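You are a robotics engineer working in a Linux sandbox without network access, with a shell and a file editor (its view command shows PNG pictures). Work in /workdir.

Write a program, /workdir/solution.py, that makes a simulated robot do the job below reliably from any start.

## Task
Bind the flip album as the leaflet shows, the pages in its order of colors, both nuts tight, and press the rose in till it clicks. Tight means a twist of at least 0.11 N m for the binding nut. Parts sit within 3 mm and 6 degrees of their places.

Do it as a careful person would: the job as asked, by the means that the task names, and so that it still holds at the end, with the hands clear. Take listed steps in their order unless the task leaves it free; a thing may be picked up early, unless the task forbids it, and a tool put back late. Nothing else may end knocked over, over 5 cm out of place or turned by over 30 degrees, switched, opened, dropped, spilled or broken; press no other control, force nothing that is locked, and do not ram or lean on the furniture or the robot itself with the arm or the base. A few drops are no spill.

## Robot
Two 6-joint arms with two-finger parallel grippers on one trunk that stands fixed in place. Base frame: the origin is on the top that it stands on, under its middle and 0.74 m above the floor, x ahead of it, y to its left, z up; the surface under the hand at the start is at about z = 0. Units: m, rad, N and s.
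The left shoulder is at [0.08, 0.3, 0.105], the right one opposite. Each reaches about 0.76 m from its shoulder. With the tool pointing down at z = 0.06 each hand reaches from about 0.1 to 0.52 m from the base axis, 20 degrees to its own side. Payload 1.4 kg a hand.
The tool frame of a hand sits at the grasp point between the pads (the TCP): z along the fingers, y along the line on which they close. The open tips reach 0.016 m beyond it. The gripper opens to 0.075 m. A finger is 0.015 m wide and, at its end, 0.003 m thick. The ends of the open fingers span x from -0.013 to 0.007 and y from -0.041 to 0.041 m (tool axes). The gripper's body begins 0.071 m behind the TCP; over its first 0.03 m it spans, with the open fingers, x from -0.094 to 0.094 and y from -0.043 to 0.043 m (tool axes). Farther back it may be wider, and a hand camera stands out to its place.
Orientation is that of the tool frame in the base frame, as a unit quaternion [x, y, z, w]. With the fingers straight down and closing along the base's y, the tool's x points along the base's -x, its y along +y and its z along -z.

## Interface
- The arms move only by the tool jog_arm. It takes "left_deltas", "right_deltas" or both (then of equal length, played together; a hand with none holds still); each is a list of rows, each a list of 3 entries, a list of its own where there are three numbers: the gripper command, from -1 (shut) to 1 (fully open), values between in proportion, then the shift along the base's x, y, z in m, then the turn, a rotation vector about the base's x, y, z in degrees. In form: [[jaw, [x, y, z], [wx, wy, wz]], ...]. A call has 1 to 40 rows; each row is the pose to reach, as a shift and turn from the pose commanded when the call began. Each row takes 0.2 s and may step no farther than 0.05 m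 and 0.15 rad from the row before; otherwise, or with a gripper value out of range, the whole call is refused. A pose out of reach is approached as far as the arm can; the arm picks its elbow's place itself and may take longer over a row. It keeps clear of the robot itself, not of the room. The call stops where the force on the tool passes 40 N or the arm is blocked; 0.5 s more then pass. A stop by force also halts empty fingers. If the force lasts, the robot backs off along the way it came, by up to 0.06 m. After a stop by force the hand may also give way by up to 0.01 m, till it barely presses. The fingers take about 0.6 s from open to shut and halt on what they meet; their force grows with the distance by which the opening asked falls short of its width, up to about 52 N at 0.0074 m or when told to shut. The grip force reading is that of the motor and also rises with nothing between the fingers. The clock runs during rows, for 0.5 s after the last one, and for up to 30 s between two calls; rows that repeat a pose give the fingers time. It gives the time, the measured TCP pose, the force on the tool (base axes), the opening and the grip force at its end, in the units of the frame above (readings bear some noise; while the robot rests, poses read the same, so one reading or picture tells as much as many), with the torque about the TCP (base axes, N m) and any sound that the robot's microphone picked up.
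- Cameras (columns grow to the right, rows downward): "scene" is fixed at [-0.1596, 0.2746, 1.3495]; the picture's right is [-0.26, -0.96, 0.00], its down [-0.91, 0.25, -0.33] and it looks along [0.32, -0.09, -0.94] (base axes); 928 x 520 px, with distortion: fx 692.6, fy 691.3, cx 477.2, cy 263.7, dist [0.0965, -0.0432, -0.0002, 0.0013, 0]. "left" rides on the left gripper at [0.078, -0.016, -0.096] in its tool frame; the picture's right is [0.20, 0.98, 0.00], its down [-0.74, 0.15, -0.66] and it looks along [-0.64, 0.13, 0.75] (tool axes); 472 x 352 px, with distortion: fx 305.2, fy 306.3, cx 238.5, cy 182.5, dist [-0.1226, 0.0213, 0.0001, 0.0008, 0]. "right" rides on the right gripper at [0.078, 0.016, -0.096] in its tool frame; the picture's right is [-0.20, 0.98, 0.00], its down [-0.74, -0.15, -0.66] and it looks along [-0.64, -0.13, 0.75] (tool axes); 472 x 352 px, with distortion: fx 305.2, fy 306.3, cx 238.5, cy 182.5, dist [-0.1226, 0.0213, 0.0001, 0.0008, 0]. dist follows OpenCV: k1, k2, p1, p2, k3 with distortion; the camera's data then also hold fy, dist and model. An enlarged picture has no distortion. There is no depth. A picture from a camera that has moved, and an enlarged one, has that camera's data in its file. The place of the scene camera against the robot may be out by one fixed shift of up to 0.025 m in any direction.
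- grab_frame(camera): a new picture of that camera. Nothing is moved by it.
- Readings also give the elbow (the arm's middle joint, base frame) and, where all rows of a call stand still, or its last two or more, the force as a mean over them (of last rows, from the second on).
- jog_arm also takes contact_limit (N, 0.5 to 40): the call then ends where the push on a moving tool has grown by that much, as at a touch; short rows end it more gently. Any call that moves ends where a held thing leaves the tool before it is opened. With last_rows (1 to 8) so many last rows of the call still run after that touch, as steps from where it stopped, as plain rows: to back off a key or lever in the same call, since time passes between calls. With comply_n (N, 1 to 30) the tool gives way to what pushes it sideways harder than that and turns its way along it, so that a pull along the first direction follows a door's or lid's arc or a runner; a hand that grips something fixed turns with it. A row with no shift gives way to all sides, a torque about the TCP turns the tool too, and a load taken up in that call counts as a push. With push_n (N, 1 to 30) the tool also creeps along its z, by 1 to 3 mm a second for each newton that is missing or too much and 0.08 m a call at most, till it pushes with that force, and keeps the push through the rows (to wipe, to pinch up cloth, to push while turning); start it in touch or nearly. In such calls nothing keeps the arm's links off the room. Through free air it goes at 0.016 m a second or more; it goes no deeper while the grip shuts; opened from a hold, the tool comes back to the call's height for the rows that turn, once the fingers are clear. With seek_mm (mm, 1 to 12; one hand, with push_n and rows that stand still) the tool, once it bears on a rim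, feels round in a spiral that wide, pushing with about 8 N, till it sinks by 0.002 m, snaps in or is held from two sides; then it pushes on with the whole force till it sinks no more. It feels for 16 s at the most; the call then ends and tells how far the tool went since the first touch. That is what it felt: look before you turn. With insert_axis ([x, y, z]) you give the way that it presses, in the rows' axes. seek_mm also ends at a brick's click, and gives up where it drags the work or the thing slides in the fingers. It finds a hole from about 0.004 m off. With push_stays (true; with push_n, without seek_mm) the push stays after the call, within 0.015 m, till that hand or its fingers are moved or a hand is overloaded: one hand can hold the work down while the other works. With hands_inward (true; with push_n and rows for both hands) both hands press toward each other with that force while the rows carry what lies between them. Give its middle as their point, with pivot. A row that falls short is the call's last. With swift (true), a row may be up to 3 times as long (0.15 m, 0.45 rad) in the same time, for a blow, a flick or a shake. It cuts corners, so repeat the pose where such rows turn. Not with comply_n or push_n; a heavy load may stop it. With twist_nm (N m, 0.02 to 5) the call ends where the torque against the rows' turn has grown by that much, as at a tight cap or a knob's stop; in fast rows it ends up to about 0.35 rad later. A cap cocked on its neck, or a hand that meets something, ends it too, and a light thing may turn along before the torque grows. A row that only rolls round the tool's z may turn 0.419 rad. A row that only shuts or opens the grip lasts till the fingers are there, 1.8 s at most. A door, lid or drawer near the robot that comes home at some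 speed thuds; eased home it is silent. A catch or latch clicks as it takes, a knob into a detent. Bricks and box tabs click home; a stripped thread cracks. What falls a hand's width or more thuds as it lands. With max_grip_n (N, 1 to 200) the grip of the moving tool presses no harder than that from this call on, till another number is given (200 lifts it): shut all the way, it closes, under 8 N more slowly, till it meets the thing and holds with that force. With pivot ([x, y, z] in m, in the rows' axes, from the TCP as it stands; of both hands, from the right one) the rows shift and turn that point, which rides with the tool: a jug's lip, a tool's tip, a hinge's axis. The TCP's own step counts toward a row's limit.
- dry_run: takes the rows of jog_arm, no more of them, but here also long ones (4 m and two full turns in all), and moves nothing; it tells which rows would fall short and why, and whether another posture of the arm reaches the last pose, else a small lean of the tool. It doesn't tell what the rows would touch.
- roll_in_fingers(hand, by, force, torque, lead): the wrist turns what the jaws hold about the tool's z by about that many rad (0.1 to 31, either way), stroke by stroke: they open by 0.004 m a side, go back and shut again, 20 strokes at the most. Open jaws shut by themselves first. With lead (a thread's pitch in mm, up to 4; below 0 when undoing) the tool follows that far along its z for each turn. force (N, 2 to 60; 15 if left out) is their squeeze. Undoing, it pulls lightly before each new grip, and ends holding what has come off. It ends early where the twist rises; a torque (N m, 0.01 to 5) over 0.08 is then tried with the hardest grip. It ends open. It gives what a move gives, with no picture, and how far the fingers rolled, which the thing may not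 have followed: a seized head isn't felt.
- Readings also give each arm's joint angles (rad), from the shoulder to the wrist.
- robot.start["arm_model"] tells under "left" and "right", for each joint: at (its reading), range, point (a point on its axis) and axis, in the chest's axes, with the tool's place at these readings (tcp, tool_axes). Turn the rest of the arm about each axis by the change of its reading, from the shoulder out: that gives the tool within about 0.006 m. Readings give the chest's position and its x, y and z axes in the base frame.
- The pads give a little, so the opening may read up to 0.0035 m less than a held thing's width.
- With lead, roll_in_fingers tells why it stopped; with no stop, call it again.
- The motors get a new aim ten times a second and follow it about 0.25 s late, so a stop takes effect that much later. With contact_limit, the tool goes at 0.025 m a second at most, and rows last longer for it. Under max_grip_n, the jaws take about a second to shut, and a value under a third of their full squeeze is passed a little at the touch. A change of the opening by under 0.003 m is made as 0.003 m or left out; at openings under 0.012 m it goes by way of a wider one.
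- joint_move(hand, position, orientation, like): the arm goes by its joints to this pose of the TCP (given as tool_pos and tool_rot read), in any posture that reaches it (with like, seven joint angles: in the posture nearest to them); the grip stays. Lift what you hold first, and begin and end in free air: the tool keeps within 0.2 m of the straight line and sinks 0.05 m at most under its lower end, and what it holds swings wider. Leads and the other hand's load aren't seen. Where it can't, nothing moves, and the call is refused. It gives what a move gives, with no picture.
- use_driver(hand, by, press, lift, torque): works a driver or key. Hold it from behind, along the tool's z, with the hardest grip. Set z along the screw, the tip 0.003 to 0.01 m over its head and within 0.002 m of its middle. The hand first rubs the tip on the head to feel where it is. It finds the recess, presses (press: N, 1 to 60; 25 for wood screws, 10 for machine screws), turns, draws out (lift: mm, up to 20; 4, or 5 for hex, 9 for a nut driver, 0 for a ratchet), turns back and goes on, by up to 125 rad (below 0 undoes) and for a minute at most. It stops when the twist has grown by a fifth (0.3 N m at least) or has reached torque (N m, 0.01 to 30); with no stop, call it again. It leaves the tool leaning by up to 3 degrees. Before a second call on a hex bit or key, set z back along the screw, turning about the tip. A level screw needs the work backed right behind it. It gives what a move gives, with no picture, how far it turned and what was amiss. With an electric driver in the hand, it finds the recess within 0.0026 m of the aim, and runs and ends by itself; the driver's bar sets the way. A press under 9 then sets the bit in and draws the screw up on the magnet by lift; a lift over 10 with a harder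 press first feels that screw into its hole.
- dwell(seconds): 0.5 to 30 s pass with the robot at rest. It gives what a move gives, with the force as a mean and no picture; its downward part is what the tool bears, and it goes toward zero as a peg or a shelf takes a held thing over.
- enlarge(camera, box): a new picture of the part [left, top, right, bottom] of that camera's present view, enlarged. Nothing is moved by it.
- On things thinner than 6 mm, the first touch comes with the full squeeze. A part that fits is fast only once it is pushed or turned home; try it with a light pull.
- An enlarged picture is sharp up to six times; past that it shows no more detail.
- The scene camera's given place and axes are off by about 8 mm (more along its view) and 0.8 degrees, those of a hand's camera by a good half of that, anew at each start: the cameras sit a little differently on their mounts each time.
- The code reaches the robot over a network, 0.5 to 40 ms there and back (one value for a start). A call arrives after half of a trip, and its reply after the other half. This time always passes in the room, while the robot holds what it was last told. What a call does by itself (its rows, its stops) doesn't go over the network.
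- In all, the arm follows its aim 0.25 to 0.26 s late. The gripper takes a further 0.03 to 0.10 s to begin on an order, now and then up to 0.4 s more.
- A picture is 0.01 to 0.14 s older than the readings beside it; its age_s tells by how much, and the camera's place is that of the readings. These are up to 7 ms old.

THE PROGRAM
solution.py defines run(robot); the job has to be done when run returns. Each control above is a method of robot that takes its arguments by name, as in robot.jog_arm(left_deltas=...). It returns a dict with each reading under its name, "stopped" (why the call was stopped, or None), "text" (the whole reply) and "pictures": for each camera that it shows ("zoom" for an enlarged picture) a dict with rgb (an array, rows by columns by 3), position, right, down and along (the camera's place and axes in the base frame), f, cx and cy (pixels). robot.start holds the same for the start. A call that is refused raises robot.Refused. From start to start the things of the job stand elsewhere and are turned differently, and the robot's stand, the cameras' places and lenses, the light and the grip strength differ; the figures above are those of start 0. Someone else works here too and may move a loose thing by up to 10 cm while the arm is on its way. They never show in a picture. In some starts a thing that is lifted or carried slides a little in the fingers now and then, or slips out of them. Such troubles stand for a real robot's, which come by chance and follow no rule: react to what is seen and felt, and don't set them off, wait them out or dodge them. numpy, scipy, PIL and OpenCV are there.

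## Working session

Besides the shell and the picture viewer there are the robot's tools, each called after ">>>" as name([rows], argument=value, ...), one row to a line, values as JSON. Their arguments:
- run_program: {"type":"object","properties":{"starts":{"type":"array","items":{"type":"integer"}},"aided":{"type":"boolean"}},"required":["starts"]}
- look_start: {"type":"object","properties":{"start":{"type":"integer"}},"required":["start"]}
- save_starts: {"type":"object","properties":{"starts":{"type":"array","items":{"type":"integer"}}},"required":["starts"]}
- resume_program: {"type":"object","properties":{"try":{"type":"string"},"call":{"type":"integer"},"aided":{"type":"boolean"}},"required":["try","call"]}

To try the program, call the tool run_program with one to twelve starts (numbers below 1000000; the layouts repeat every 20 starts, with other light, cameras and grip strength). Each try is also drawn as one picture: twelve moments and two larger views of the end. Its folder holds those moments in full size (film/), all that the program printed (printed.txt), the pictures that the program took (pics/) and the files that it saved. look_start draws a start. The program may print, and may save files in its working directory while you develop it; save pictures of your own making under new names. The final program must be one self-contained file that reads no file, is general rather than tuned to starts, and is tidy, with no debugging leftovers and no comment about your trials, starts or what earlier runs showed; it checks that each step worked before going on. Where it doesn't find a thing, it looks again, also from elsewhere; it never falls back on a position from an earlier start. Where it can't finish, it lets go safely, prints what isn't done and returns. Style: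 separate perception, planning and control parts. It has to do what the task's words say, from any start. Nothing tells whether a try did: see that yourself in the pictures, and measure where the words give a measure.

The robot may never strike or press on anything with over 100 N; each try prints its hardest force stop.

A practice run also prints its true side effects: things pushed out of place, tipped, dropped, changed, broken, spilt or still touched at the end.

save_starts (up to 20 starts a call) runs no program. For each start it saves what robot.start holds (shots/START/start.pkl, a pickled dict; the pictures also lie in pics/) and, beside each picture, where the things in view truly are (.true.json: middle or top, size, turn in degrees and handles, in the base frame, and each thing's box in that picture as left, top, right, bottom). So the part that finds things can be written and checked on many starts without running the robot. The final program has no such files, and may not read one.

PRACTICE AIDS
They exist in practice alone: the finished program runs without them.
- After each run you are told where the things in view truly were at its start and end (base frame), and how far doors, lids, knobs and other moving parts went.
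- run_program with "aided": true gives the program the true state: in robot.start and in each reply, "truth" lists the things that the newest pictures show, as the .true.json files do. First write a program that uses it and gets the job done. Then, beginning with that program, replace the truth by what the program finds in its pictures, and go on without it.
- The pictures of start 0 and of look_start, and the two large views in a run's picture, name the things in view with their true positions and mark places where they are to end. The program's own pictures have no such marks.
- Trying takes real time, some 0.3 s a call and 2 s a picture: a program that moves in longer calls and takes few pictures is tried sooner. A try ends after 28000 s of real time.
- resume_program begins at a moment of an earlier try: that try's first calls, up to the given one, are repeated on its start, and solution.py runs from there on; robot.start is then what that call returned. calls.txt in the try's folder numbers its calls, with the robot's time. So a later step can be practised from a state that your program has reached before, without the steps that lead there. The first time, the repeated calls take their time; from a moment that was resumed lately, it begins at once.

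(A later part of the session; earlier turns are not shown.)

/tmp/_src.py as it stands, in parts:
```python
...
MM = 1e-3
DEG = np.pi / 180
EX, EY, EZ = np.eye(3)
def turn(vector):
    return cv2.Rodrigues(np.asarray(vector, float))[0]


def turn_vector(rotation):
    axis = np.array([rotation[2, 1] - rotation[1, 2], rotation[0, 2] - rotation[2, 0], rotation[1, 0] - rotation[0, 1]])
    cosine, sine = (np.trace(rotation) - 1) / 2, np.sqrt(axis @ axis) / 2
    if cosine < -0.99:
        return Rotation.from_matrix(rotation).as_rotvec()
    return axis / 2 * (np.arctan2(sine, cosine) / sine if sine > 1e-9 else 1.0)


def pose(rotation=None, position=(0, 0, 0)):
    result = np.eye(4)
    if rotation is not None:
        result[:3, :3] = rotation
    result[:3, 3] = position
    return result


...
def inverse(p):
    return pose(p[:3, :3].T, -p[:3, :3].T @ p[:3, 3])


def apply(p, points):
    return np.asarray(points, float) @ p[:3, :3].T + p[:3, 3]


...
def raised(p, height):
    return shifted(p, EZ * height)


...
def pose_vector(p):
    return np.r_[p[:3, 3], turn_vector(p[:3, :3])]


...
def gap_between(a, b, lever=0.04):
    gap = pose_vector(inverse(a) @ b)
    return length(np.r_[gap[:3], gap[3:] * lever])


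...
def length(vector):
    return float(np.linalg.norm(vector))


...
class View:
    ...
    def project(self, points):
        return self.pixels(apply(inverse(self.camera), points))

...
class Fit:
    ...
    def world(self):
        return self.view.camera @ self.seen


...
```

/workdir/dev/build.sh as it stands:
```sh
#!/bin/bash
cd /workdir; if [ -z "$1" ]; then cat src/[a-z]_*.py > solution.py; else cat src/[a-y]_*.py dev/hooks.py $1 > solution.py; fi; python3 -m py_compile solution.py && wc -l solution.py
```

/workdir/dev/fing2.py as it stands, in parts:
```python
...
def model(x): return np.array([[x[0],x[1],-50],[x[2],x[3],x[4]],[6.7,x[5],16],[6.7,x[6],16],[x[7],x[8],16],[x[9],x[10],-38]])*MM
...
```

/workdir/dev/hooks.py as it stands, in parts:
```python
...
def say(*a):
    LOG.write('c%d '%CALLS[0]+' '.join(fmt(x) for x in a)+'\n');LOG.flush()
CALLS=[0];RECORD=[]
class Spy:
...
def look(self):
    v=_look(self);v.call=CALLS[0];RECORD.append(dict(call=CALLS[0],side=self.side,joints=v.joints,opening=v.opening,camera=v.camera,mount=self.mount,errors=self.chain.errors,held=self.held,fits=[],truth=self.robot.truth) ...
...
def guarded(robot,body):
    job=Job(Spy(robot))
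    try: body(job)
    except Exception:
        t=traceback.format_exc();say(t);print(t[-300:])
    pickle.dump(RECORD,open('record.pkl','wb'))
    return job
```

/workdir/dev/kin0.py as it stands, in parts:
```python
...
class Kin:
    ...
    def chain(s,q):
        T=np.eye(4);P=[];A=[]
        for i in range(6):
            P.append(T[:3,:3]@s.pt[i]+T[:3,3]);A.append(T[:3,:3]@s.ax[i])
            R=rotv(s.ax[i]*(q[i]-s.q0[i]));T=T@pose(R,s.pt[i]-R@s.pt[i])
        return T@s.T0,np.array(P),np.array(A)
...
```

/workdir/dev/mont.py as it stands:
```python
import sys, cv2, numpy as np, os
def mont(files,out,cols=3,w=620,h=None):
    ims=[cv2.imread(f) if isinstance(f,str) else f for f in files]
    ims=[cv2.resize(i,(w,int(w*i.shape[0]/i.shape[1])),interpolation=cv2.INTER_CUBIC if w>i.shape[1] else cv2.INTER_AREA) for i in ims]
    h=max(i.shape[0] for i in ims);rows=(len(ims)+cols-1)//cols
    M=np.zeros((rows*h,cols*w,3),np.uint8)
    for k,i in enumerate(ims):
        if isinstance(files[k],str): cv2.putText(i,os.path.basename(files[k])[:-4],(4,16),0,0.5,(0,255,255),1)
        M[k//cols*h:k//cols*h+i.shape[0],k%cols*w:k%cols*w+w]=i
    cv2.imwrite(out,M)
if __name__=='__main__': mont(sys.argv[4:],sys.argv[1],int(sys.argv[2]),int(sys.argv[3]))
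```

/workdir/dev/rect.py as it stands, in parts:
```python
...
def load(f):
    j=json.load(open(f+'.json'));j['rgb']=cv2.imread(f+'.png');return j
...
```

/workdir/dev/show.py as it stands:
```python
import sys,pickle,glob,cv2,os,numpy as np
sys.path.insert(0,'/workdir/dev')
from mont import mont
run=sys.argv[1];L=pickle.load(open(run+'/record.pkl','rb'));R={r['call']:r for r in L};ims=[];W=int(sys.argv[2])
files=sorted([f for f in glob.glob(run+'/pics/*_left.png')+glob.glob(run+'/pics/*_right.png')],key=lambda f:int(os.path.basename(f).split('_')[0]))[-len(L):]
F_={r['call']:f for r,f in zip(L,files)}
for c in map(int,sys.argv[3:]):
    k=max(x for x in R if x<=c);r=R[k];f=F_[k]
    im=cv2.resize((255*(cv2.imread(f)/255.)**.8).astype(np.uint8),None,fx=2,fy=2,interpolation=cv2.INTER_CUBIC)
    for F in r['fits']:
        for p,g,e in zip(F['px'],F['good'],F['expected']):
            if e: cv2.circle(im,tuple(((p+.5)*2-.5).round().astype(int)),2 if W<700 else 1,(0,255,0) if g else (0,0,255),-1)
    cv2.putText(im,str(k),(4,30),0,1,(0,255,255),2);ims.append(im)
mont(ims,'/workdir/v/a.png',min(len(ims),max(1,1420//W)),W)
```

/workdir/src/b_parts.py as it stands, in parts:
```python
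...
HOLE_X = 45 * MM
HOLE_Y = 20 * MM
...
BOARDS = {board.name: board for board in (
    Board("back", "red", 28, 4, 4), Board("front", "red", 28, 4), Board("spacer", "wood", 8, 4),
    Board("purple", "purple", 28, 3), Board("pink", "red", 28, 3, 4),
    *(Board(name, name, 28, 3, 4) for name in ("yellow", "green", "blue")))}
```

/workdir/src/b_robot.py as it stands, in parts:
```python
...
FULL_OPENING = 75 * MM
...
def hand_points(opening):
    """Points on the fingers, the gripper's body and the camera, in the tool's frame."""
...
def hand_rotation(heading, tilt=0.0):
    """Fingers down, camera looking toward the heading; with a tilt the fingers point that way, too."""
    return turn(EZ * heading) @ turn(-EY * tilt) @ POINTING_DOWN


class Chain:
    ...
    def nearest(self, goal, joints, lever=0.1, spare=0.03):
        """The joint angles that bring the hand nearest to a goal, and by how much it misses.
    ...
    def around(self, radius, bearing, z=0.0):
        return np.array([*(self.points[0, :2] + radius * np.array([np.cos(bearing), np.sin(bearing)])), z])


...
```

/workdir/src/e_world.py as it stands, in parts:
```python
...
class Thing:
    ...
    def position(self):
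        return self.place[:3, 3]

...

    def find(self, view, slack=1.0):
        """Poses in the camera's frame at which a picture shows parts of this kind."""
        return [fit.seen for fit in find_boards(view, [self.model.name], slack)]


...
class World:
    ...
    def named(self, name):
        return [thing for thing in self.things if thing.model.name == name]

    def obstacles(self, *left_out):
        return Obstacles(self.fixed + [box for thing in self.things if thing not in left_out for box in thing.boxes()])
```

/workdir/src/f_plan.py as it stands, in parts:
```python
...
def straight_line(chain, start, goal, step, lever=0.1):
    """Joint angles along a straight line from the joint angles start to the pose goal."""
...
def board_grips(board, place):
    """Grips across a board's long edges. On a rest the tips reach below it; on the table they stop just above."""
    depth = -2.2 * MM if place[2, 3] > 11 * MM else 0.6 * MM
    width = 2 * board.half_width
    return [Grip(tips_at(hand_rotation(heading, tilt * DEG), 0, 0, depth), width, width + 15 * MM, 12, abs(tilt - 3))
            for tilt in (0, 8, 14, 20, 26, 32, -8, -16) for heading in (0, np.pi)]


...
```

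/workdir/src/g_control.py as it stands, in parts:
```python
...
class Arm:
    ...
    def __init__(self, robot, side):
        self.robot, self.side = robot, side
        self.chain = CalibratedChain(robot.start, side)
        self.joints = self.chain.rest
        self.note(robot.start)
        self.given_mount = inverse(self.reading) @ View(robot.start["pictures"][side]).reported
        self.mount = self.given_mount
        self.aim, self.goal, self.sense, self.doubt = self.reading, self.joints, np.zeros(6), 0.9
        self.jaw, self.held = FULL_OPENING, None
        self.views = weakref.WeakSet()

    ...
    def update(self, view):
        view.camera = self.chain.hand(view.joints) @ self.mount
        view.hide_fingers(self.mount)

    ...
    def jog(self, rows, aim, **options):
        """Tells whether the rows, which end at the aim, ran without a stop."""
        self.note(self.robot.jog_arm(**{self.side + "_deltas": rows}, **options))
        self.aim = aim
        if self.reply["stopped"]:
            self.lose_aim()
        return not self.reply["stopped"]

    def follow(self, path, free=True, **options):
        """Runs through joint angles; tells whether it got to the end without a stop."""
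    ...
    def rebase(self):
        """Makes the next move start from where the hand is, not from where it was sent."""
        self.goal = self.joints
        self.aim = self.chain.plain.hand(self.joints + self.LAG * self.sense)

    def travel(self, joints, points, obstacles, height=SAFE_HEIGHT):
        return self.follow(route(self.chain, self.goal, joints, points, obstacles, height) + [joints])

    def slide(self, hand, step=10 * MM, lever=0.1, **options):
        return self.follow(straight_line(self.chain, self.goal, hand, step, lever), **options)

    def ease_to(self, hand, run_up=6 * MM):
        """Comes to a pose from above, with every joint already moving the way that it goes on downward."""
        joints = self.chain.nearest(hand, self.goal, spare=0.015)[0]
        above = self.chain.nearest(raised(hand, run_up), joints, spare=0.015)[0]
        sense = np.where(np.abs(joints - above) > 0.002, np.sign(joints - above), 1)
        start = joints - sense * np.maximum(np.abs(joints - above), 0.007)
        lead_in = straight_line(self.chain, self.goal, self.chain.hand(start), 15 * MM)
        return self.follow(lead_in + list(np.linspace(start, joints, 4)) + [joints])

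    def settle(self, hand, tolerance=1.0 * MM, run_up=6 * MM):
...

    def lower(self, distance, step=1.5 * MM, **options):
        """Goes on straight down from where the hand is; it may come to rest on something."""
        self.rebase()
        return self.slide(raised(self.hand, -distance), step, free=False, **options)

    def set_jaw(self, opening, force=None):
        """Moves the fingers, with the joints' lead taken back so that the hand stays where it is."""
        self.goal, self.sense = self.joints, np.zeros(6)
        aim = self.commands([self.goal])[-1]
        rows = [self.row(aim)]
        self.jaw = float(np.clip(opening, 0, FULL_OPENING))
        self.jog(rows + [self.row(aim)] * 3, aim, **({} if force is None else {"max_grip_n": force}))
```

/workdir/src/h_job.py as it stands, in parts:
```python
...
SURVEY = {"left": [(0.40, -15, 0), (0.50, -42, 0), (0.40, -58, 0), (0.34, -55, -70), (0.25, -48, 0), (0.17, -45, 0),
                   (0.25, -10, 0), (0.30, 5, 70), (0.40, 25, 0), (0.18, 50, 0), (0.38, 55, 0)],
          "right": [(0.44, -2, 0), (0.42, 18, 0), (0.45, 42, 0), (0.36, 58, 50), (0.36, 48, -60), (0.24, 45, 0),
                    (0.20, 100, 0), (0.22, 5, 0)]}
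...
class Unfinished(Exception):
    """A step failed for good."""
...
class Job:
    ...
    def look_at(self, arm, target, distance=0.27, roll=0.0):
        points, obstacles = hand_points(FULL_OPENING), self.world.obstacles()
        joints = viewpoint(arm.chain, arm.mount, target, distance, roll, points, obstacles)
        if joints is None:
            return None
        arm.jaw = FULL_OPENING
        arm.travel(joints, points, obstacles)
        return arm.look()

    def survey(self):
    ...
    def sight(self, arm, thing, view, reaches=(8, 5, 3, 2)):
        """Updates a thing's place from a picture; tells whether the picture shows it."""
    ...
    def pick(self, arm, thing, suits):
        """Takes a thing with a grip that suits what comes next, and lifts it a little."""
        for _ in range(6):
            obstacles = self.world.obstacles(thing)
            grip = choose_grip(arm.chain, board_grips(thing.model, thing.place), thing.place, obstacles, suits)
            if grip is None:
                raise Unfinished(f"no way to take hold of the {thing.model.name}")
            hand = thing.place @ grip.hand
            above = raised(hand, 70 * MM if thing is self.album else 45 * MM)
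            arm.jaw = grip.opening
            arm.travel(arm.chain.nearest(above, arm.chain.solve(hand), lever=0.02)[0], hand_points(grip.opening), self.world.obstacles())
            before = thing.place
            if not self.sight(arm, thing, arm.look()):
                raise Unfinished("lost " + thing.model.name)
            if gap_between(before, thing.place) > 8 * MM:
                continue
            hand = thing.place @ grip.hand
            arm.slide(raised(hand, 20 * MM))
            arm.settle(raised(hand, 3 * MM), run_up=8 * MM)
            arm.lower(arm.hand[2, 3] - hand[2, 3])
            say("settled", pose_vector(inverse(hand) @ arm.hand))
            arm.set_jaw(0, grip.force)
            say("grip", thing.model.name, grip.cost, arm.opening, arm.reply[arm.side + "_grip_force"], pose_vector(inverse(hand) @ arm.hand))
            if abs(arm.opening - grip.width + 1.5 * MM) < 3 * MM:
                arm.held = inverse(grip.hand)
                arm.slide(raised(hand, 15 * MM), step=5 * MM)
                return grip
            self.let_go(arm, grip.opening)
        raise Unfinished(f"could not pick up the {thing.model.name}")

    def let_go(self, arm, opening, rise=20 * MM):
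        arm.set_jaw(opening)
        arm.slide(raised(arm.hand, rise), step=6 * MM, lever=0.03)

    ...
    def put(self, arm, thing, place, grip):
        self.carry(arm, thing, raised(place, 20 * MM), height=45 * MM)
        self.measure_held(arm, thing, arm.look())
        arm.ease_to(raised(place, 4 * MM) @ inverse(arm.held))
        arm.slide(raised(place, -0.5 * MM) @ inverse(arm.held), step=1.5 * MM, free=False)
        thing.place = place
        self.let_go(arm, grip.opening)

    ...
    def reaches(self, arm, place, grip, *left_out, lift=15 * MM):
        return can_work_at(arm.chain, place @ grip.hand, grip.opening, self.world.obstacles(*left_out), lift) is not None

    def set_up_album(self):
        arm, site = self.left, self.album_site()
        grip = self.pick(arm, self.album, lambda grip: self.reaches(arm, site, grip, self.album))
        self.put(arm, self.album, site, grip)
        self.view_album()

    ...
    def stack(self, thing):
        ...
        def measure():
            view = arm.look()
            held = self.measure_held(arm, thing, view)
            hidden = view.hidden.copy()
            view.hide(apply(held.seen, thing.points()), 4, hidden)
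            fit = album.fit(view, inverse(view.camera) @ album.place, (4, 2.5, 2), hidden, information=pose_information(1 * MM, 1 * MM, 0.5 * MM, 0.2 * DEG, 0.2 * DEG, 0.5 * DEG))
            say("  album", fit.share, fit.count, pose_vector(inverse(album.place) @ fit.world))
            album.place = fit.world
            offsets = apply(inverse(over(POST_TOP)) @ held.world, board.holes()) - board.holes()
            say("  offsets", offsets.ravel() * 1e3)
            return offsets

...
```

View /workdir/v/a.png

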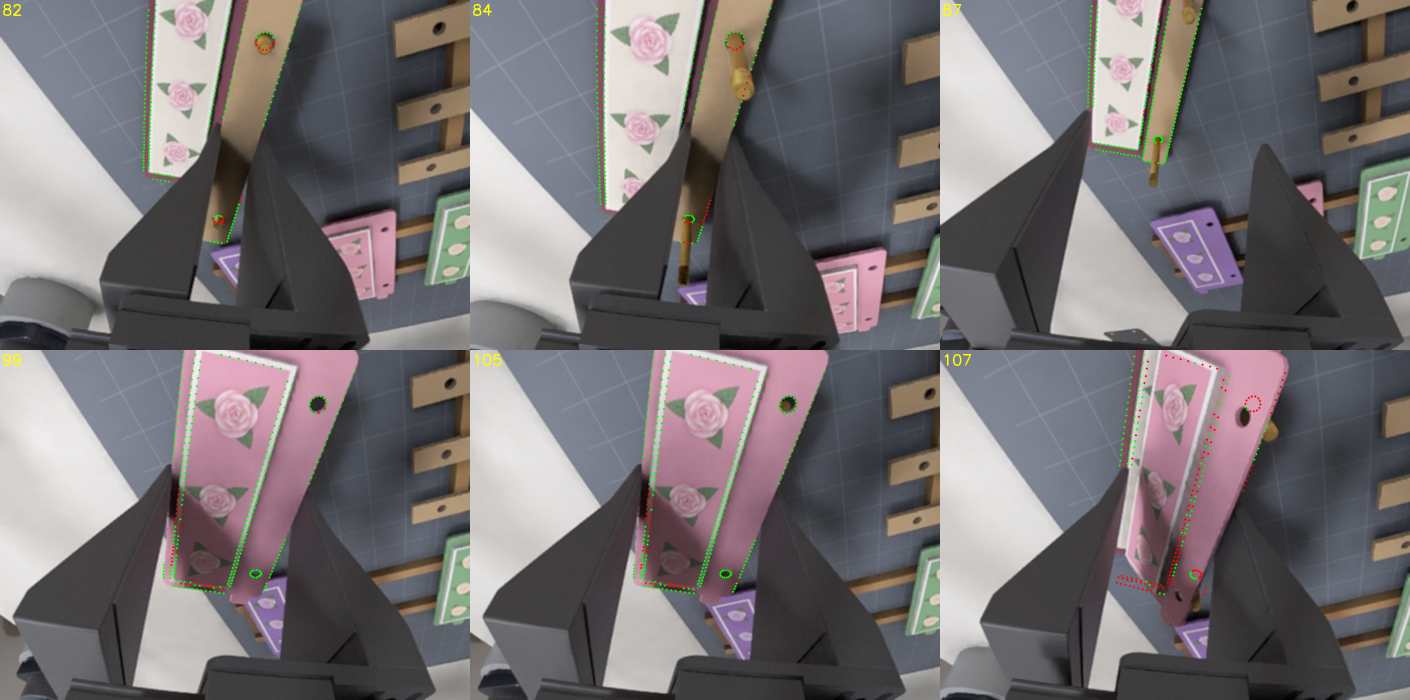

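```bash
cd /workdir && cat >> dev/hooks.py <<'E'
import sys,types,io,base64,zlib
_m=types.ModuleType('sol');sys.modules['sol']=_m
for _k,_v in list(globals().items()):
    if isinstance(_v,type) and _v.__module__ in('<run_path>','__main__','builtins') and _k[0].isupper():
        try: _v.__module__='sol';setattr(_m,_k,_v)
        except TypeError: pass
def _models():
    d=dict(BOARDS);d.update({k:globals()[k] for k in('NUT','ROSE') if k in globals()});return d
class _P(pickle.Pickler):
    def persistent_id(s,o):
        if isinstance(o,Spy): return 'robot'
        if isinstance(o,weakref.WeakSet): return 'weak'
        if isinstance(o,(View,Fit)): return 'none'
        for k,v in _models().items():
            if o is v: return k
class _U(pickle.Unpickler):
    def persistent_load(s,k): return {'robot':s.spy,'weak':weakref.WeakSet(),'none':None,**_models()}[k]
def checkpoint(job,tag=''):
    with open('state_%d.pkl'%CALLS[0],'wb') as f: _P(f).dump(job)
    say('== checkpoint',tag)
def resumed(robot,path,body):
    spy=Spy(robot);u=_U(open(path,'rb'));u.spy=spy;job=u.load();CALLS[0]=int(path.split('_')[-1][:-4])
    try: body(job)
    except Exception:
        t=traceback.format_exc();say(t);print(t[-200:])
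    pickle.dump(RECORD,open('record.pkl','wb'))
    return job
E
cat > dev/m2.py <<'E'
def body(job):
    job.survey();checkpoint(job,'survey');job.set_up_album();checkpoint(job,'album')
    arm=job.left;out=[]
    seat=job.album.place
    for dx,dy,z,tilt in((-25,0,75,0),(-25,25,75,0),(-25,-25,75,0),(-75,20,45,35)):
        arm.slide(raised(arm.hand,0.03),lever=.03)
        hand=seat@pose(hand_rotation(0,tilt*DEG),np.array([dx,dy,z+8])*MM)
        arm.slide(hand,lever=.03);v=arm.look();o=dict(cam=v.camera,pic=None,zoom=[],rep=v.reported,rgb=v.rgb,focal=v.focal,centre=v.centre,dist=v.dist)
        for x in(-HOLE_X,HOLE_X):
            c=v.project(apply(seat,np.array([x,HOLE_Y,0.047])));b=[int(c[0]-36),int(c[1]-27),int(c[0]+36),int(c[1]+27)]
            try: o['zoom'].append((b,arm.robot.enlarge(camera='left',box=b)['pictures']['zoom']))
            except Exception as e: say(str(e))
        out.append(o)
    pickle.dump((seat,out),open('out.pkl','wb'))
def run(robot): guarded(robot,body)
E
dev/build.sh dev/m2.py
```

```text
1435 solution.py
```

>>> run_program(starts=[12], aided=true)

```text
start 12: the program ran to its end; ended at 83 s after 46 calls; force stops 0; side effects: none; picture: runs/013_start12/film.png
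truly, at the start (base frame, m): back cover middle [0.278, 0.164, 0.033], turned -72.0 degrees; spacer strip middle [0.443, 0.248, 0.017], turned -1.0 degrees; album page middle [0.342, -0.025, 0.019], turned -91.0 degrees; spacer strip middle [0.442, 0.205, 0.017], turned -1.0 degrees; album page middle [0.264, 0.347, 0.019], turned -91.0 degrees; spacer strip middle [0.441, 0.162, 0.017], turned -1.0 degrees; album page middle [0.428, -0.027, 0.019], turned -91.0 degrees; spacer strip middle [0.44, 0.119, 0.017], turned -1.0 degrees; album page middle [0.436, 0.343, 0.019], turned -91.0 degrees; spacer strip middle [0.439, 0.076, 0.017], turned -1.0 degrees; album page middle [0.256, -0.023, 0.017], turned -91.0 degrees; front cover middle [0.35, 0.349, 0.017], turned -91.0 degrees; binding nut middle [0.313, -0.169, 0.015], turned -33.0 degrees; binding nut middle [0.207, -0.183, 0.015], turned -75.0 degrees; paper rose middle [0.336, 0.432, 0.016], turned -133.0 degrees; page rest middle [0.35, 0.349, 0.011], turned -91.0 degrees
truly, at the end (base frame, m): back cover middle [0.278, 0.17, 0.033], turned -104.0 degrees; spacer strip middle [0.443, 0.248, 0.017], turned -1.0 degrees; album page middle [0.342, -0.025, 0.019], turned -91.0 degrees; spacer strip middle [0.442, 0.205, 0.017], turned -1.0 degrees; album page middle [0.264, 0.347, 0.019], turned -91.0 degrees; spacer strip middle [0.441, 0.162, 0.017], turned -1.0 degrees; album page middle [0.428, -0.027, 0.019], turned -91.0 degrees; spacer strip middle [0.44, 0.119, 0.017], turned -1.0 degrees; album page middle [0.436, 0.343, 0.019], turned -91.0 degrees; spacer strip middle [0.439, 0.076, 0.017], turned -1.0 degrees; album page middle [0.256, -0.023, 0.017], turned -91.0 degrees; binding nut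 middle [0.313, -0.169, 0.015], turned -33.0 degrees; binding nut middle [0.207, -0.183, 0.015], turned -75.0 degrees; spacer rest middle [0.441, 0.162, 0.011], turned -91.0 degrees; page rest middle [0.35, 0.349, 0.011], turned -91.0 degrees; page rest middle [0.342, -0.021, 0.011], turned -91.0 degrees
site, grip)
    ~~~~~~~~^^^^^^^^^^^^^^^^^^^^^^^^^^^^^
  File "solution.py", line 1262, in put
    self.carry(arm, thing, raised(place, 20 * MM), height=45 * MM)
    ~~~~~~~~~~^^^^^^^^^^^^^^^^^^^^^^^^^^^^^^^^^^^^^^^^^^^^^^^^^^^^
  File "solution.py", line 1251, in carry
    raise Slipped
sol.Slipped
```

```bash
cd /workdir && grep -v '^ ' runs/013_start12/log.txt | cut -c1-200; python3 dev/show.py runs/013_start12 700 40; python3 dev/mont.py v/b.png 2 700 v/a.png runs/013_start12/film/11*.png
```

```text
c38 == checkpoint survey
c43 settled (0.2 -0.0 -1.0 | -0.2 -0.1 0.1)
c44 grip back 3 0.0554 14.6 (1.0 -0.0 -1.7 | -0.2 0.2 0.1)
c46 !! jog_arm stopped in row 10 (left hand): the held thing left the tool; the commanded pose is now the measured one {'stopped in row 10 (left hand)': 'the held thing left the tool; the commanded po
c46 Traceback (most recent call last):
sol.Slipped
```

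View /workdir/v/b.png

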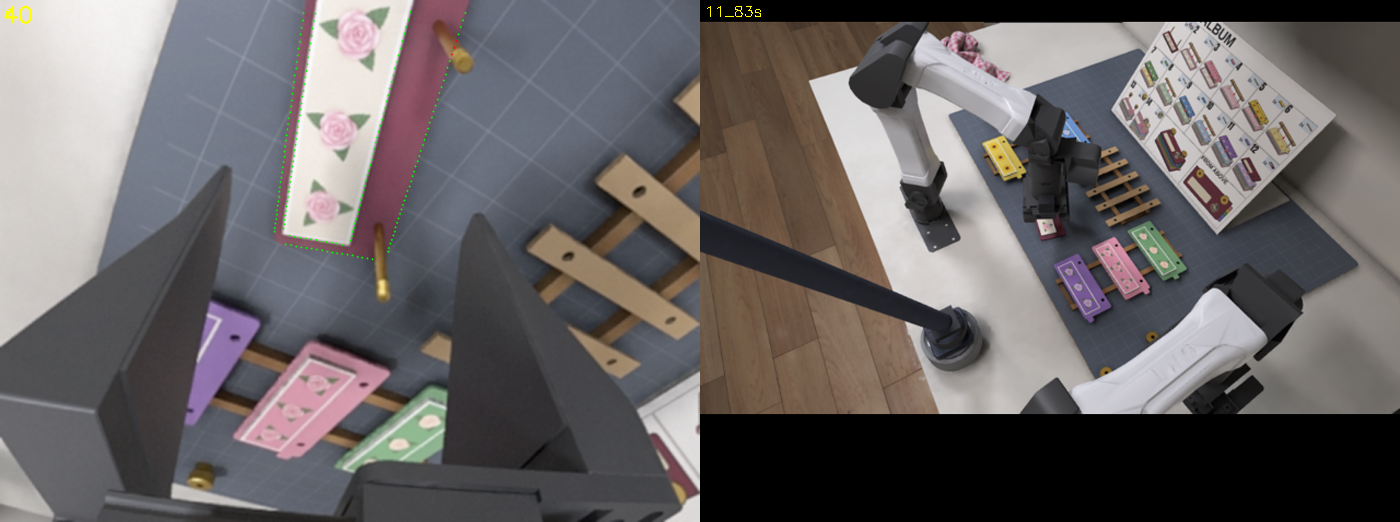

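```bash
cd /workdir && python3 - <<'E'
p='src/g_control.py';s=open(p).read()
s=s.replace('''        self.rebase()
        return self.slide(raised(self.hand, -distance), step, free=False, **options)
''','''        self.rebase()
        goal = raised(self.hand, -distance)
        extra = 0.0
        while self.slide(raised(goal, -extra), step, free=False, **options):
            missing = self.hand[2, 3] - goal[2, 3]
            if missing < 0.4 * MM or extra >= overtravel:
                return True
            extra = min(extra + missing + 0.3 * MM, overtravel)
        return False
''').replace("def lower(self, distance, step=1.5 * MM, **options):","def lower(self, distance, overtravel=3 * MM, step=1.5 * MM, **options):")
open(p,'w').write(s)
p='src/f_plan.py';s=open(p).read()
s=s.replace("depth = -2.2 * MM if place[2, 3] > 11 * MM else 0.6 * MM","depth = -3.2 * MM if place[2, 3] > 11 * MM else -1.0 * MM").replace("on the table they stop just above","on the table they touch that")
open(p,'w').write(s)
p='src/h_job.py';s=open(p).read()
s=s.replace("arm.settle(raised(hand, 3 * MM), run_up=8 * MM)","arm.settle(raised(hand, 4 * MM), run_up=8 * MM)")
open(p,'w').write(s)
E
sed -i 's/^def body(job):/def body(job):\n    #/; s/job.survey();checkpoint(job,.survey.);//; s#guarded(robot,body)#resumed(robot,"/workdir/runs/013_start12/state_38.pkl",body)#' dev/m2.py; dev/build.sh dev/m2.py
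```

```text
1443 solution.py
```

>>> resume_program(try="013_start12", call=38, aided=true)

```text
start 12: the program ran to its end; ended at 68 s after 10 calls; force stops 0; side effects: none; picture: runs/014_start12/film.png
truly, at the start (base frame, m): back cover middle [0.278, 0.164, 0.033], turned -72.0 degrees; spacer strip middle [0.443, 0.248, 0.017], turned -1.0 degrees; album page middle [0.342, -0.025, 0.019], turned -91.0 degrees; spacer strip middle [0.442, 0.205, 0.017], turned -1.0 degrees; album page middle [0.264, 0.347, 0.019], turned -91.0 degrees; spacer strip middle [0.441, 0.162, 0.017], turned -1.0 degrees; album page middle [0.428, -0.027, 0.019], turned -91.0 degrees; spacer strip middle [0.44, 0.119, 0.017], turned -1.0 degrees; album page middle [0.436, 0.343, 0.019], turned -91.0 degrees; spacer strip middle [0.439, 0.076, 0.017], turned -1.0 degrees; album page middle [0.256, -0.023, 0.017], turned -91.0 degrees; front cover middle [0.35, 0.349, 0.017], turned -91.0 degrees; binding nut middle [0.313, -0.169, 0.015], turned -33.0 degrees; binding nut middle [0.207, -0.183, 0.015], turned -75.0 degrees; paper rose middle [0.336, 0.432, 0.016], turned -133.0 degrees; page rest middle [0.35, 0.349, 0.011], turned -91.0 degrees
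truly, at the end (base frame, m): back cover middle [0.279, 0.169, 0.033], turned -104.0 degrees; spacer strip middle [0.443, 0.248, 0.017], turned -1.0 degrees; album page middle [0.342, -0.025, 0.019], turned -91.0 degrees; spacer strip middle [0.442, 0.205, 0.017], turned -1.0 degrees; album page middle [0.264, 0.347, 0.019], turned -91.0 degrees; spacer strip middle [0.441, 0.162, 0.017], turned -1.0 degrees; album page middle [0.428, -0.027, 0.019], turned -91.0 degrees; spacer strip middle [0.44, 0.119, 0.017], turned -1.0 degrees; album page middle [0.436, 0.343, 0.019], turned -91.0 degrees; spacer strip middle [0.439, 0.076, 0.017], turned -1.0 degrees; album page middle [0.256, -0.023, 0.017], turned -91.0 degrees; binding nut middle [0.313, -0.169, 0.015], turned -33.0 degrees; binding nut middle [0.207, -0.183, 0.015], turned -75.0 degrees; spacer rest middle [0.441, 0.162, 0.011], turned -91.0 degrees; page rest middle [0.35, 0.349, 0.011], turned -91.0 degrees; page rest middle [0.342, -0.021, 0.011], turned -91.0 degrees
lf.carry(arm, thing, raised(place, 20 * MM), height=45 * MM)
    ~~~~~~~~~~^^^^^^^^^^^^^^^^^^^^^^^^^^^^^^^^^^^^^^^^^^^^^^^^^^^^
  File "solution.py", line 1258, in carry
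    raise Slipped
sol.Slipped
```

```bash
cd /workdir && grep -v '^ ' runs/014_start12/log.txt | cut -c1-200; tail -12 runs/014_start12/calls.txt; python3 dev/mont.py v/b.png 3 470 runs/014_start12/film/0[6-9]*.png runs/014_start12/film/1*.png
```

```text
c45 settled (-0.0 0.0 -2.0 | -0.1 0.1 -0.1)
c46 grip back 3 0.0554 14.6 (0.5 0.4 -2.7 | -0.1 0.1 -0.1)
c48 !! jog_arm stopped in row 10 (left hand): the held thing left the tool; the commanded pose is now the measured one {'stopped in row 10 (left hand)': 'the held thing left the tool; the commanded po
c48 Traceback (most recent call last):
sol.Slipped

37 51.6 s jog_arm
38 51.6 s grab_frame
39 55.8 s jog_arm
40 55.9 s grab_frame
41 57.4 s jog_arm
42 59.1 s jog_arm
43 60.3 s jog_arm
44 61.2 s jog_arm
45 61.9 s jog_arm
46 64.2 s jog_arm
47 65.4 s jog_arm
48 67.8 s jog_arm
```

View /workdir/v/b.png

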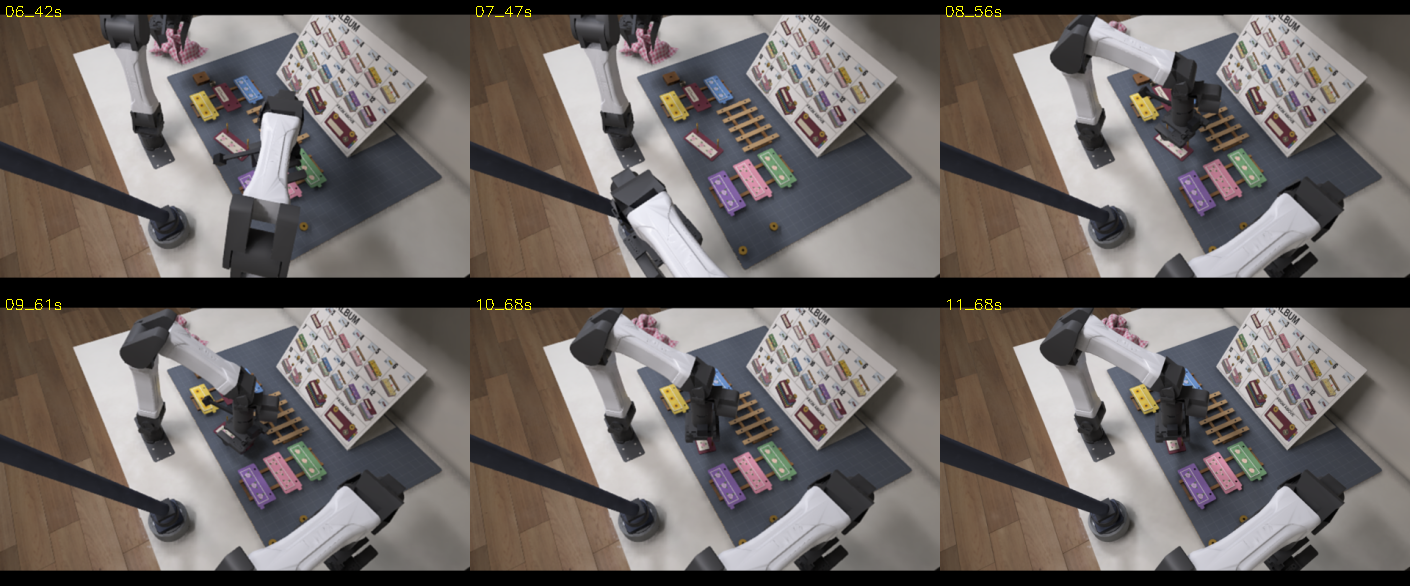

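```bash
cd /workdir && python3 - <<'E'
p='src/g_control.py';s=open(p).read()
a=s.index("    def ease_to");b=s.index("    def lower")
s=s[:a]+'''    def ease_to(self, hand, run_up=9 * MM, stages=3):
        """Comes to a pose from above in stages, each joint moving one way only, and corrects the aim after each."""
        joints = self.chain.nearest(hand, self.goal, spare=0.015)[0]
        way = joints - self.chain.nearest(raised(hand, run_up), joints, spare=0.015)[0]
        way = np.where(np.abs(way) > 0.003, np.sign(way), 1) * np.maximum(np.abs(way), 0.009)
        path = straight_line(self.chain, self.goal, self.chain.hand(joints - 1.4 * way), 15 * MM)
        for left in np.linspace(1, 0, stages + 1):
            self.doubt = max(self.doubt, 0.6)
            if not self.follow(path + [joints - left * way] * 2):
                return False
            path = []
            say("   stage", pose_vector(inverse(self.chain.hand(self.goal)) @ self.hand))
        return True

    def settle(self, hand, tolerance=1.0 * MM, **approach):
        """Tells whether the hand came to a pose closely enough; its height counts half."""
        for _ in range(3):
            if not self.ease_to(hand, **approach):
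                return False
            if gap_between(raised(self.hand, (hand[2, 3] - self.hand[2, 3]) / 2), hand) < tolerance:
                return True
        return gap_between(self.hand, hand) < 3 * tolerance

'''+s[b:]
s=s.replace("self.jaw, self.held = FULL_OPENING, None","self.jaw, self.held, self.parked = FULL_OPENING, None, True")
s=s.replace('''        self.aim = aim
        if self.reply["stopped"]:''','''        self.aim, self.parked = aim, False
        if self.reply["stopped"]:''')
s=s.replace("def lower(self, distance, overtravel=3 * MM, step=1.5 * MM, **options):","def lower(self, distance, overtravel=3 * MM, step=3 * MM, **options):")
open(p,'w').write(s)

p='src/h_job.py';s=open(p).read()
s=s.replace('''        arm.jaw = FULL_OPENING
        arm.travel(joints, points, obstacles)
        return arm.look()
''','''        self.make_room_for(arm)
        arm.jaw = FULL_OPENING
        arm.travel(joints, points, obstacles)
        return arm.look()

    def park(self, arm):
        if not arm.parked:
            arm.jaw = FULL_OPENING
            arm.travel(arm.chain.rest, hand_points(FULL_OPENING), self.world.obstacles())
            arm.parked = True

    def make_room_for(self, arm):
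        self.park(self.right if arm is self.left else self.left)

    def views_round(self, centre):
        """Takes pictures of a place, then of its surroundings, then of the whole table."""
        ring = [centre + turn(EZ * angle * DEG) @ EX * 0.09 for angle in (180, 60, -60, 0, 120, -120)]
        for target, roll in [(centre, 0), (centre, 55), (centre, -55)] + [(point, 0) for point in ring]:
            for arm in sorted((self.left, self.right), key=lambda arm: arm.chain.radius(target)):
                view = self.look_at(arm, target, 0.25, roll * DEG)
                if view is not None:
                    yield arm, view
                    break
        for arm in (self.left, self.right):
            for radius, bearing, roll in SURVEY[arm.side]:
                view = self.look_at(arm, arm.chain.around(radius, bearing * DEG, 0.01), roll=roll * DEG)
                if view is not None:
                    yield arm, view

    def spot(self, thing, view):
        """Looks for a thing anywhere in a picture; its twins are left aside."""
        twins = [other for other in self.world.named(thing.model.name) if other is not thing]
        places = [view.camera @ seen for seen in thing.find(view)]
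        places = [place for place in places if all(length(place[:3, 3] - twin.position) > 12 * MM for twin in twins)]
        if places:
            thing.place = min(places, key=lambda place: length(place[:3, 3] - thing.position))
            say("spotted", thing.model.name, thing.position, turn_vector(thing.place[:3, :3]) / DEG)
        return bool(places)

    def locate(self, thing):
        centre = np.array([*thing.position[:2], 0.012])
        if not any(self.spot(thing, view) for _, view in self.views_round(centre)):
            raise Unfinished(f"cannot find the {thing.model.name}")
''')
s=s.replace('''            if not self.sight(arm, thing, arm.look()):
                raise Unfinished("lost " + thing.model.name)
            if gap_between''','''            view = arm.look()
            if not self.sight(arm, thing, view):
                if not self.spot(thing, view):
                    self.locate(thing)
                continue
            if gap_between''')
s=s.replace("arm.settle(raised(hand, 4 * MM), run_up=8 * MM)","arm.settle(raised(hand, 4 * MM), 1.5 * MM, stages=1)").replace('''            arm.slide(raised(hand, 20 * MM))
''','')
s=s.replace('''        grip = self.pick(arm, self.album, lambda grip: self.reaches(arm, site, grip, self.album))
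        self.put(arm, self.album, site, grip)
''','''        self.move(arm, self.album, lambda grip: self.reaches(arm, site, grip, self.album),
                  lambda grip: self.put(arm, self.album, site, grip))
''')
s=s.replace('''    def let_go(''','''    def move(self, arm, thing, suits, deliver):
        """Picks a thing up and delivers it; what slips out is looked for and taken again."""
        for _ in range(6):
            try:
                return deliver(self.pick(arm, thing, suits))
            except Slipped:
                thing.place = arm.hand @ arm.held
                say("SLIPPED", thing.model.name, thing.position)
                self.let_go(arm, min(arm.opening + 20 * MM, FULL_OPENING))
                self.locate(thing)
        raise Unfinished(f"the {thing.model.name} keeps slipping")

    def let_go(''')
s=s.replace('''                arm.slide(raised(hand, 15 * MM), step=5 * MM)
''','''                if not arm.slide(raised(hand, 15 * MM), step=5 * MM):
                    raise Slipped
''')
s=s.replace("arm.ease_to(raised(place, 4 * MM) @ inverse(arm.held))\n        arm.slide(raised(place, -0.5 * MM) @ inverse(arm.held), step=1.5 * MM, free=False)","arm.ease_to(raised(place, 4 * MM) @ inverse(arm.held), stages=1)\n        arm.lower((arm.hand @ arm.held)[2, 3] - place[2, 3], overtravel=1 * MM)")
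open(p,'w').write(s)
p='src/e_world.py';s=open(p).read()
s=s.replace("def find(self, view, slack=1.0):","def find(self, view, slack=3.0):")
open(p,'w').write(s)
E
cat > dev/m2.py <<'E'
def body(job):
    job.survey();checkpoint(job,'survey');job.set_up_album();checkpoint(job,'album')
    arm=job.left;out=[]
    seat=job.album.place
    for dx,dy,z,tilt in((-25,0,75,0),(-25,25,75,0),(-25,-25,75,0),(-75,20,45,35)):
        arm.slide(raised(arm.hand,0.03),lever=.03)
        hand=seat@pose(hand_rotation(0,tilt*DEG),np.array([dx,dy,z+8])*MM)
        arm.ease_to(hand);v=arm.look();o=dict(cam=v.camera,pic=None,zoom=[],rep=v.reported,rgb=v.rgb,focal=v.focal,centre=v.centre,dist=v.dist)
        for x in(-HOLE_X,HOLE_X):
            c=v.project(apply(seat,np.array([x,HOLE_Y,0.047])));b=[int(c[0]-36),int(c[1]-27),int(c[0]+36),int(c[1]+27)]
            try: o['zoom'].append((b,arm.robot.enlarge(camera='left',box=b)['pictures']['zoom']))
            except Exception as e: say(str(e))
        out.append(o)
    pickle.dump((seat,out),open('out.pkl','wb'))
def run(robot): guarded(robot,body)
E
dev/build.sh dev/m2.py
```

```text
1502 solution.py
```

>>> run_program(starts=[12], aided=true)

```text
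start 12: the program ran to its end; ended at 118 s after 91 calls; force stops 0; side effects: none; picture: runs/015_start12/film.png
truly, at the start (base frame, m): back cover middle [0.278, 0.164, 0.033], turned -72.0 degrees; spacer strip middle [0.443, 0.248, 0.017], turned -1.0 degrees; album page middle [0.342, -0.025, 0.019], turned -91.0 degrees; spacer strip middle [0.442, 0.205, 0.017], turned -1.0 degrees; album page middle [0.264, 0.347, 0.019], turned -91.0 degrees; spacer strip middle [0.441, 0.162, 0.017], turned -1.0 degrees; album page middle [0.428, -0.027, 0.019], turned -91.0 degrees; spacer strip middle [0.44, 0.119, 0.017], turned -1.0 degrees; album page middle [0.436, 0.343, 0.019], turned -91.0 degrees; spacer strip middle [0.439, 0.076, 0.017], turned -1.0 degrees; album page middle [0.256, -0.023, 0.017], turned -91.0 degrees; front cover middle [0.35, 0.349, 0.017], turned -91.0 degrees; binding nut middle [0.313, -0.169, 0.015], turned -33.0 degrees; binding nut middle [0.207, -0.183, 0.015], turned -75.0 degrees; paper rose middle [0.336, 0.432, 0.016], turned -133.0 degrees; page rest middle [0.35, 0.349, 0.011], turned -91.0 degrees
truly, at the end (base frame, m): back cover middle [0.278, 0.168, 0.033], turned -123.0 degrees; spacer strip middle [0.443, 0.248, 0.017], turned -1.0 degrees; album page middle [0.342, -0.025, 0.019], turned -91.0 degrees; spacer strip middle [0.442, 0.205, 0.017], turned -1.0 degrees; album page middle [0.264, 0.347, 0.019], turned -91.0 degrees; spacer strip middle [0.441, 0.162, 0.017], turned -1.0 degrees; album page middle [0.428, -0.027, 0.019], turned -91.0 degrees; spacer strip middle [0.44, 0.119, 0.017], turned -1.0 degrees; album page middle [0.436, 0.343, 0.019], turned -91.0 degrees;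 spacer strip middle [0.439, 0.076, 0.017], turned -1.0 degrees; album page middle [0.256, -0.023, 0.017], turned -91.0 degrees; front cover middle [0.35, 0.349, 0.017], turned -91.0 degrees; binding nut middle [0.313, -0.169, 0.015], turned -33.0 degrees; binding nut middle [0.207, -0.183, 0.015], turned -75.0 degrees; paper rose middle [0.337, 0.432, 0.016], turned -133.0 degrees; spacer rest middle [0.441, 0.162, 0.011], turned -91.0 degrees
```

```bash
cd /workdir && grep -v '^ ' runs/015_start12/log.txt | cut -c1-130; python3 - <<'E'
import sys;sys.path.insert(0,'dev')
from load import *
seat,out=pickle.load(open('runs/015_start12/out.pkl','rb'));ims=[]
for o in out:
    for b,z in o['zoom']:
        ims.append(np.ascontiguousarray(z['rgb'][...,::-1]))
print({k:(v if k!='rgb' else v.shape) for k,v in z.items()},b,o['rep'])
mont(ims,'v/a.png',4,350)
E
```

```text
c39 == checkpoint survey
c42    stage (1.4 -0.4 1.4 | -0.5 0.1 0.0)
c43    stage (1.5 -0.5 -0.1 | -0.0 -0.1 0.0)
c44    stage (-0.3 0.1 -0.0 | -0.1 0.4 0.1)
c45    stage (-0.1 0.2 -1.7 | -0.0 -0.1 -0.1)
c48 settled (-0.1 -0.0 -1.8 | -0.3 0.1 -0.3)
c49 grip back 3 0.0554 14.2 (0.4 0.3 -2.4 | -0.2 0.2 -0.4)
c52 held 0.9591 163 (0.2 0.0 -3.0 | 0.0 0.1 -0.2)
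c53    stage (-0.7 -0.9 0.9 | 0.2 -0.1 0.2)
c54    stage (0.3 0.2 0.0 | 0.2 -0.2 0.1)
c59 album True 0.9924 187 [0.2623 0.1657 0.0059] [-0.7 -0.3 -123.6] 0.616
c59 == checkpoint album
c61    stage (-0.3 -0.8 1.9 | 0.2 0.6 0.2)
c62    stage (0.6 -0.4 0.3 | 0.3 0.4 0.1)
c63    stage (0.6 -0.5 0.8 | 0.1 0.1 0.0)
c64    stage (0.3 0.4 -0.3 | -0.2 -0.0 0.0)
c66 !! enlarge None {'6.17 times; it has an f, cx and cy of its own': ''}
c67 !! enlarge None {'6.46 times; it has an f, cx and cy of its own': ''}
c69    stage (-0.5 0.9 -0.0 | -0.2 0.1 0.0)
c70    stage (-0.5 -1.1 0.6 | 0.1 -0.1 -0.1)
c71    stage (-0.3 -0.8 -0.2 | 0.2 -0.2 -0.1)
c72    stage (0.5 -0.2 -1.1 | 0.1 -0.3 -0.1)
c74 !! enlarge None {'6.20 times; it has an f, cx and cy of its own': ''}
c75 !! enlarge None {'6.45 times; it has an f, cx and cy of its own': ''}
c77    stage (0.3 -1.5 2.5 | 0.4 0.1 0.1)
c78    stage (0.3 0.1 0.1 | 0.1 -0.0 0.2)
c79    stage (-0.4 -0.0 0.2 | 0.1 -0.1 -0.1)
c80    stage (-0.5 -0.4 1.2 | -0.1 0.3 0.1)
c82 !! enlarge None {'6.07 times; it has an f, cx and cy of its own': ''}
c83 !! enlarge None {'6.38 times; it has an f, cx and cy of its own': ''}
c85    stage (0.6 0.7 0.4 | -0.3 -0.2 -0.2)
c86    stage (-0.8 -0.0 -0.4 | 0.2 0.2 -0.2)
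c87    stage (-0.7 -1.2 0.1 | 0.2 -0.1 -0.3)
c88    stage (-0.7 -0.4 -0.3 | 0.1 0.1 0.2)
c90 !! enlarge None {'6.48 times; it has an f, cx and cy of its own': ''}
c91 !! enlarge None {'6.45 times; it has an f, cx and cy of its own': ''}
{'position': array([0.38, 0.33, 0.09]), 'right': array([ 0.94, -0.32, -0.11]), 'down': array([ 0.01, -0.28,  0.96]), 'along': array([-0.34, -0.9 , -0.26]), 'f': 1968.8, 'cx': 467.4, 'cy': 29.2, 'age_s': 0.025, 'rgb': (351, 472, 3)} [167, 178, 239, 232] [[ 0.94  0.01 -0.34  0.38]
 [-0.32 -0.28 -0.9   0.33]
 [-0.11  0.96 -0.26  0.09]
 [ 0.    0.    0.    1.  ]]
```

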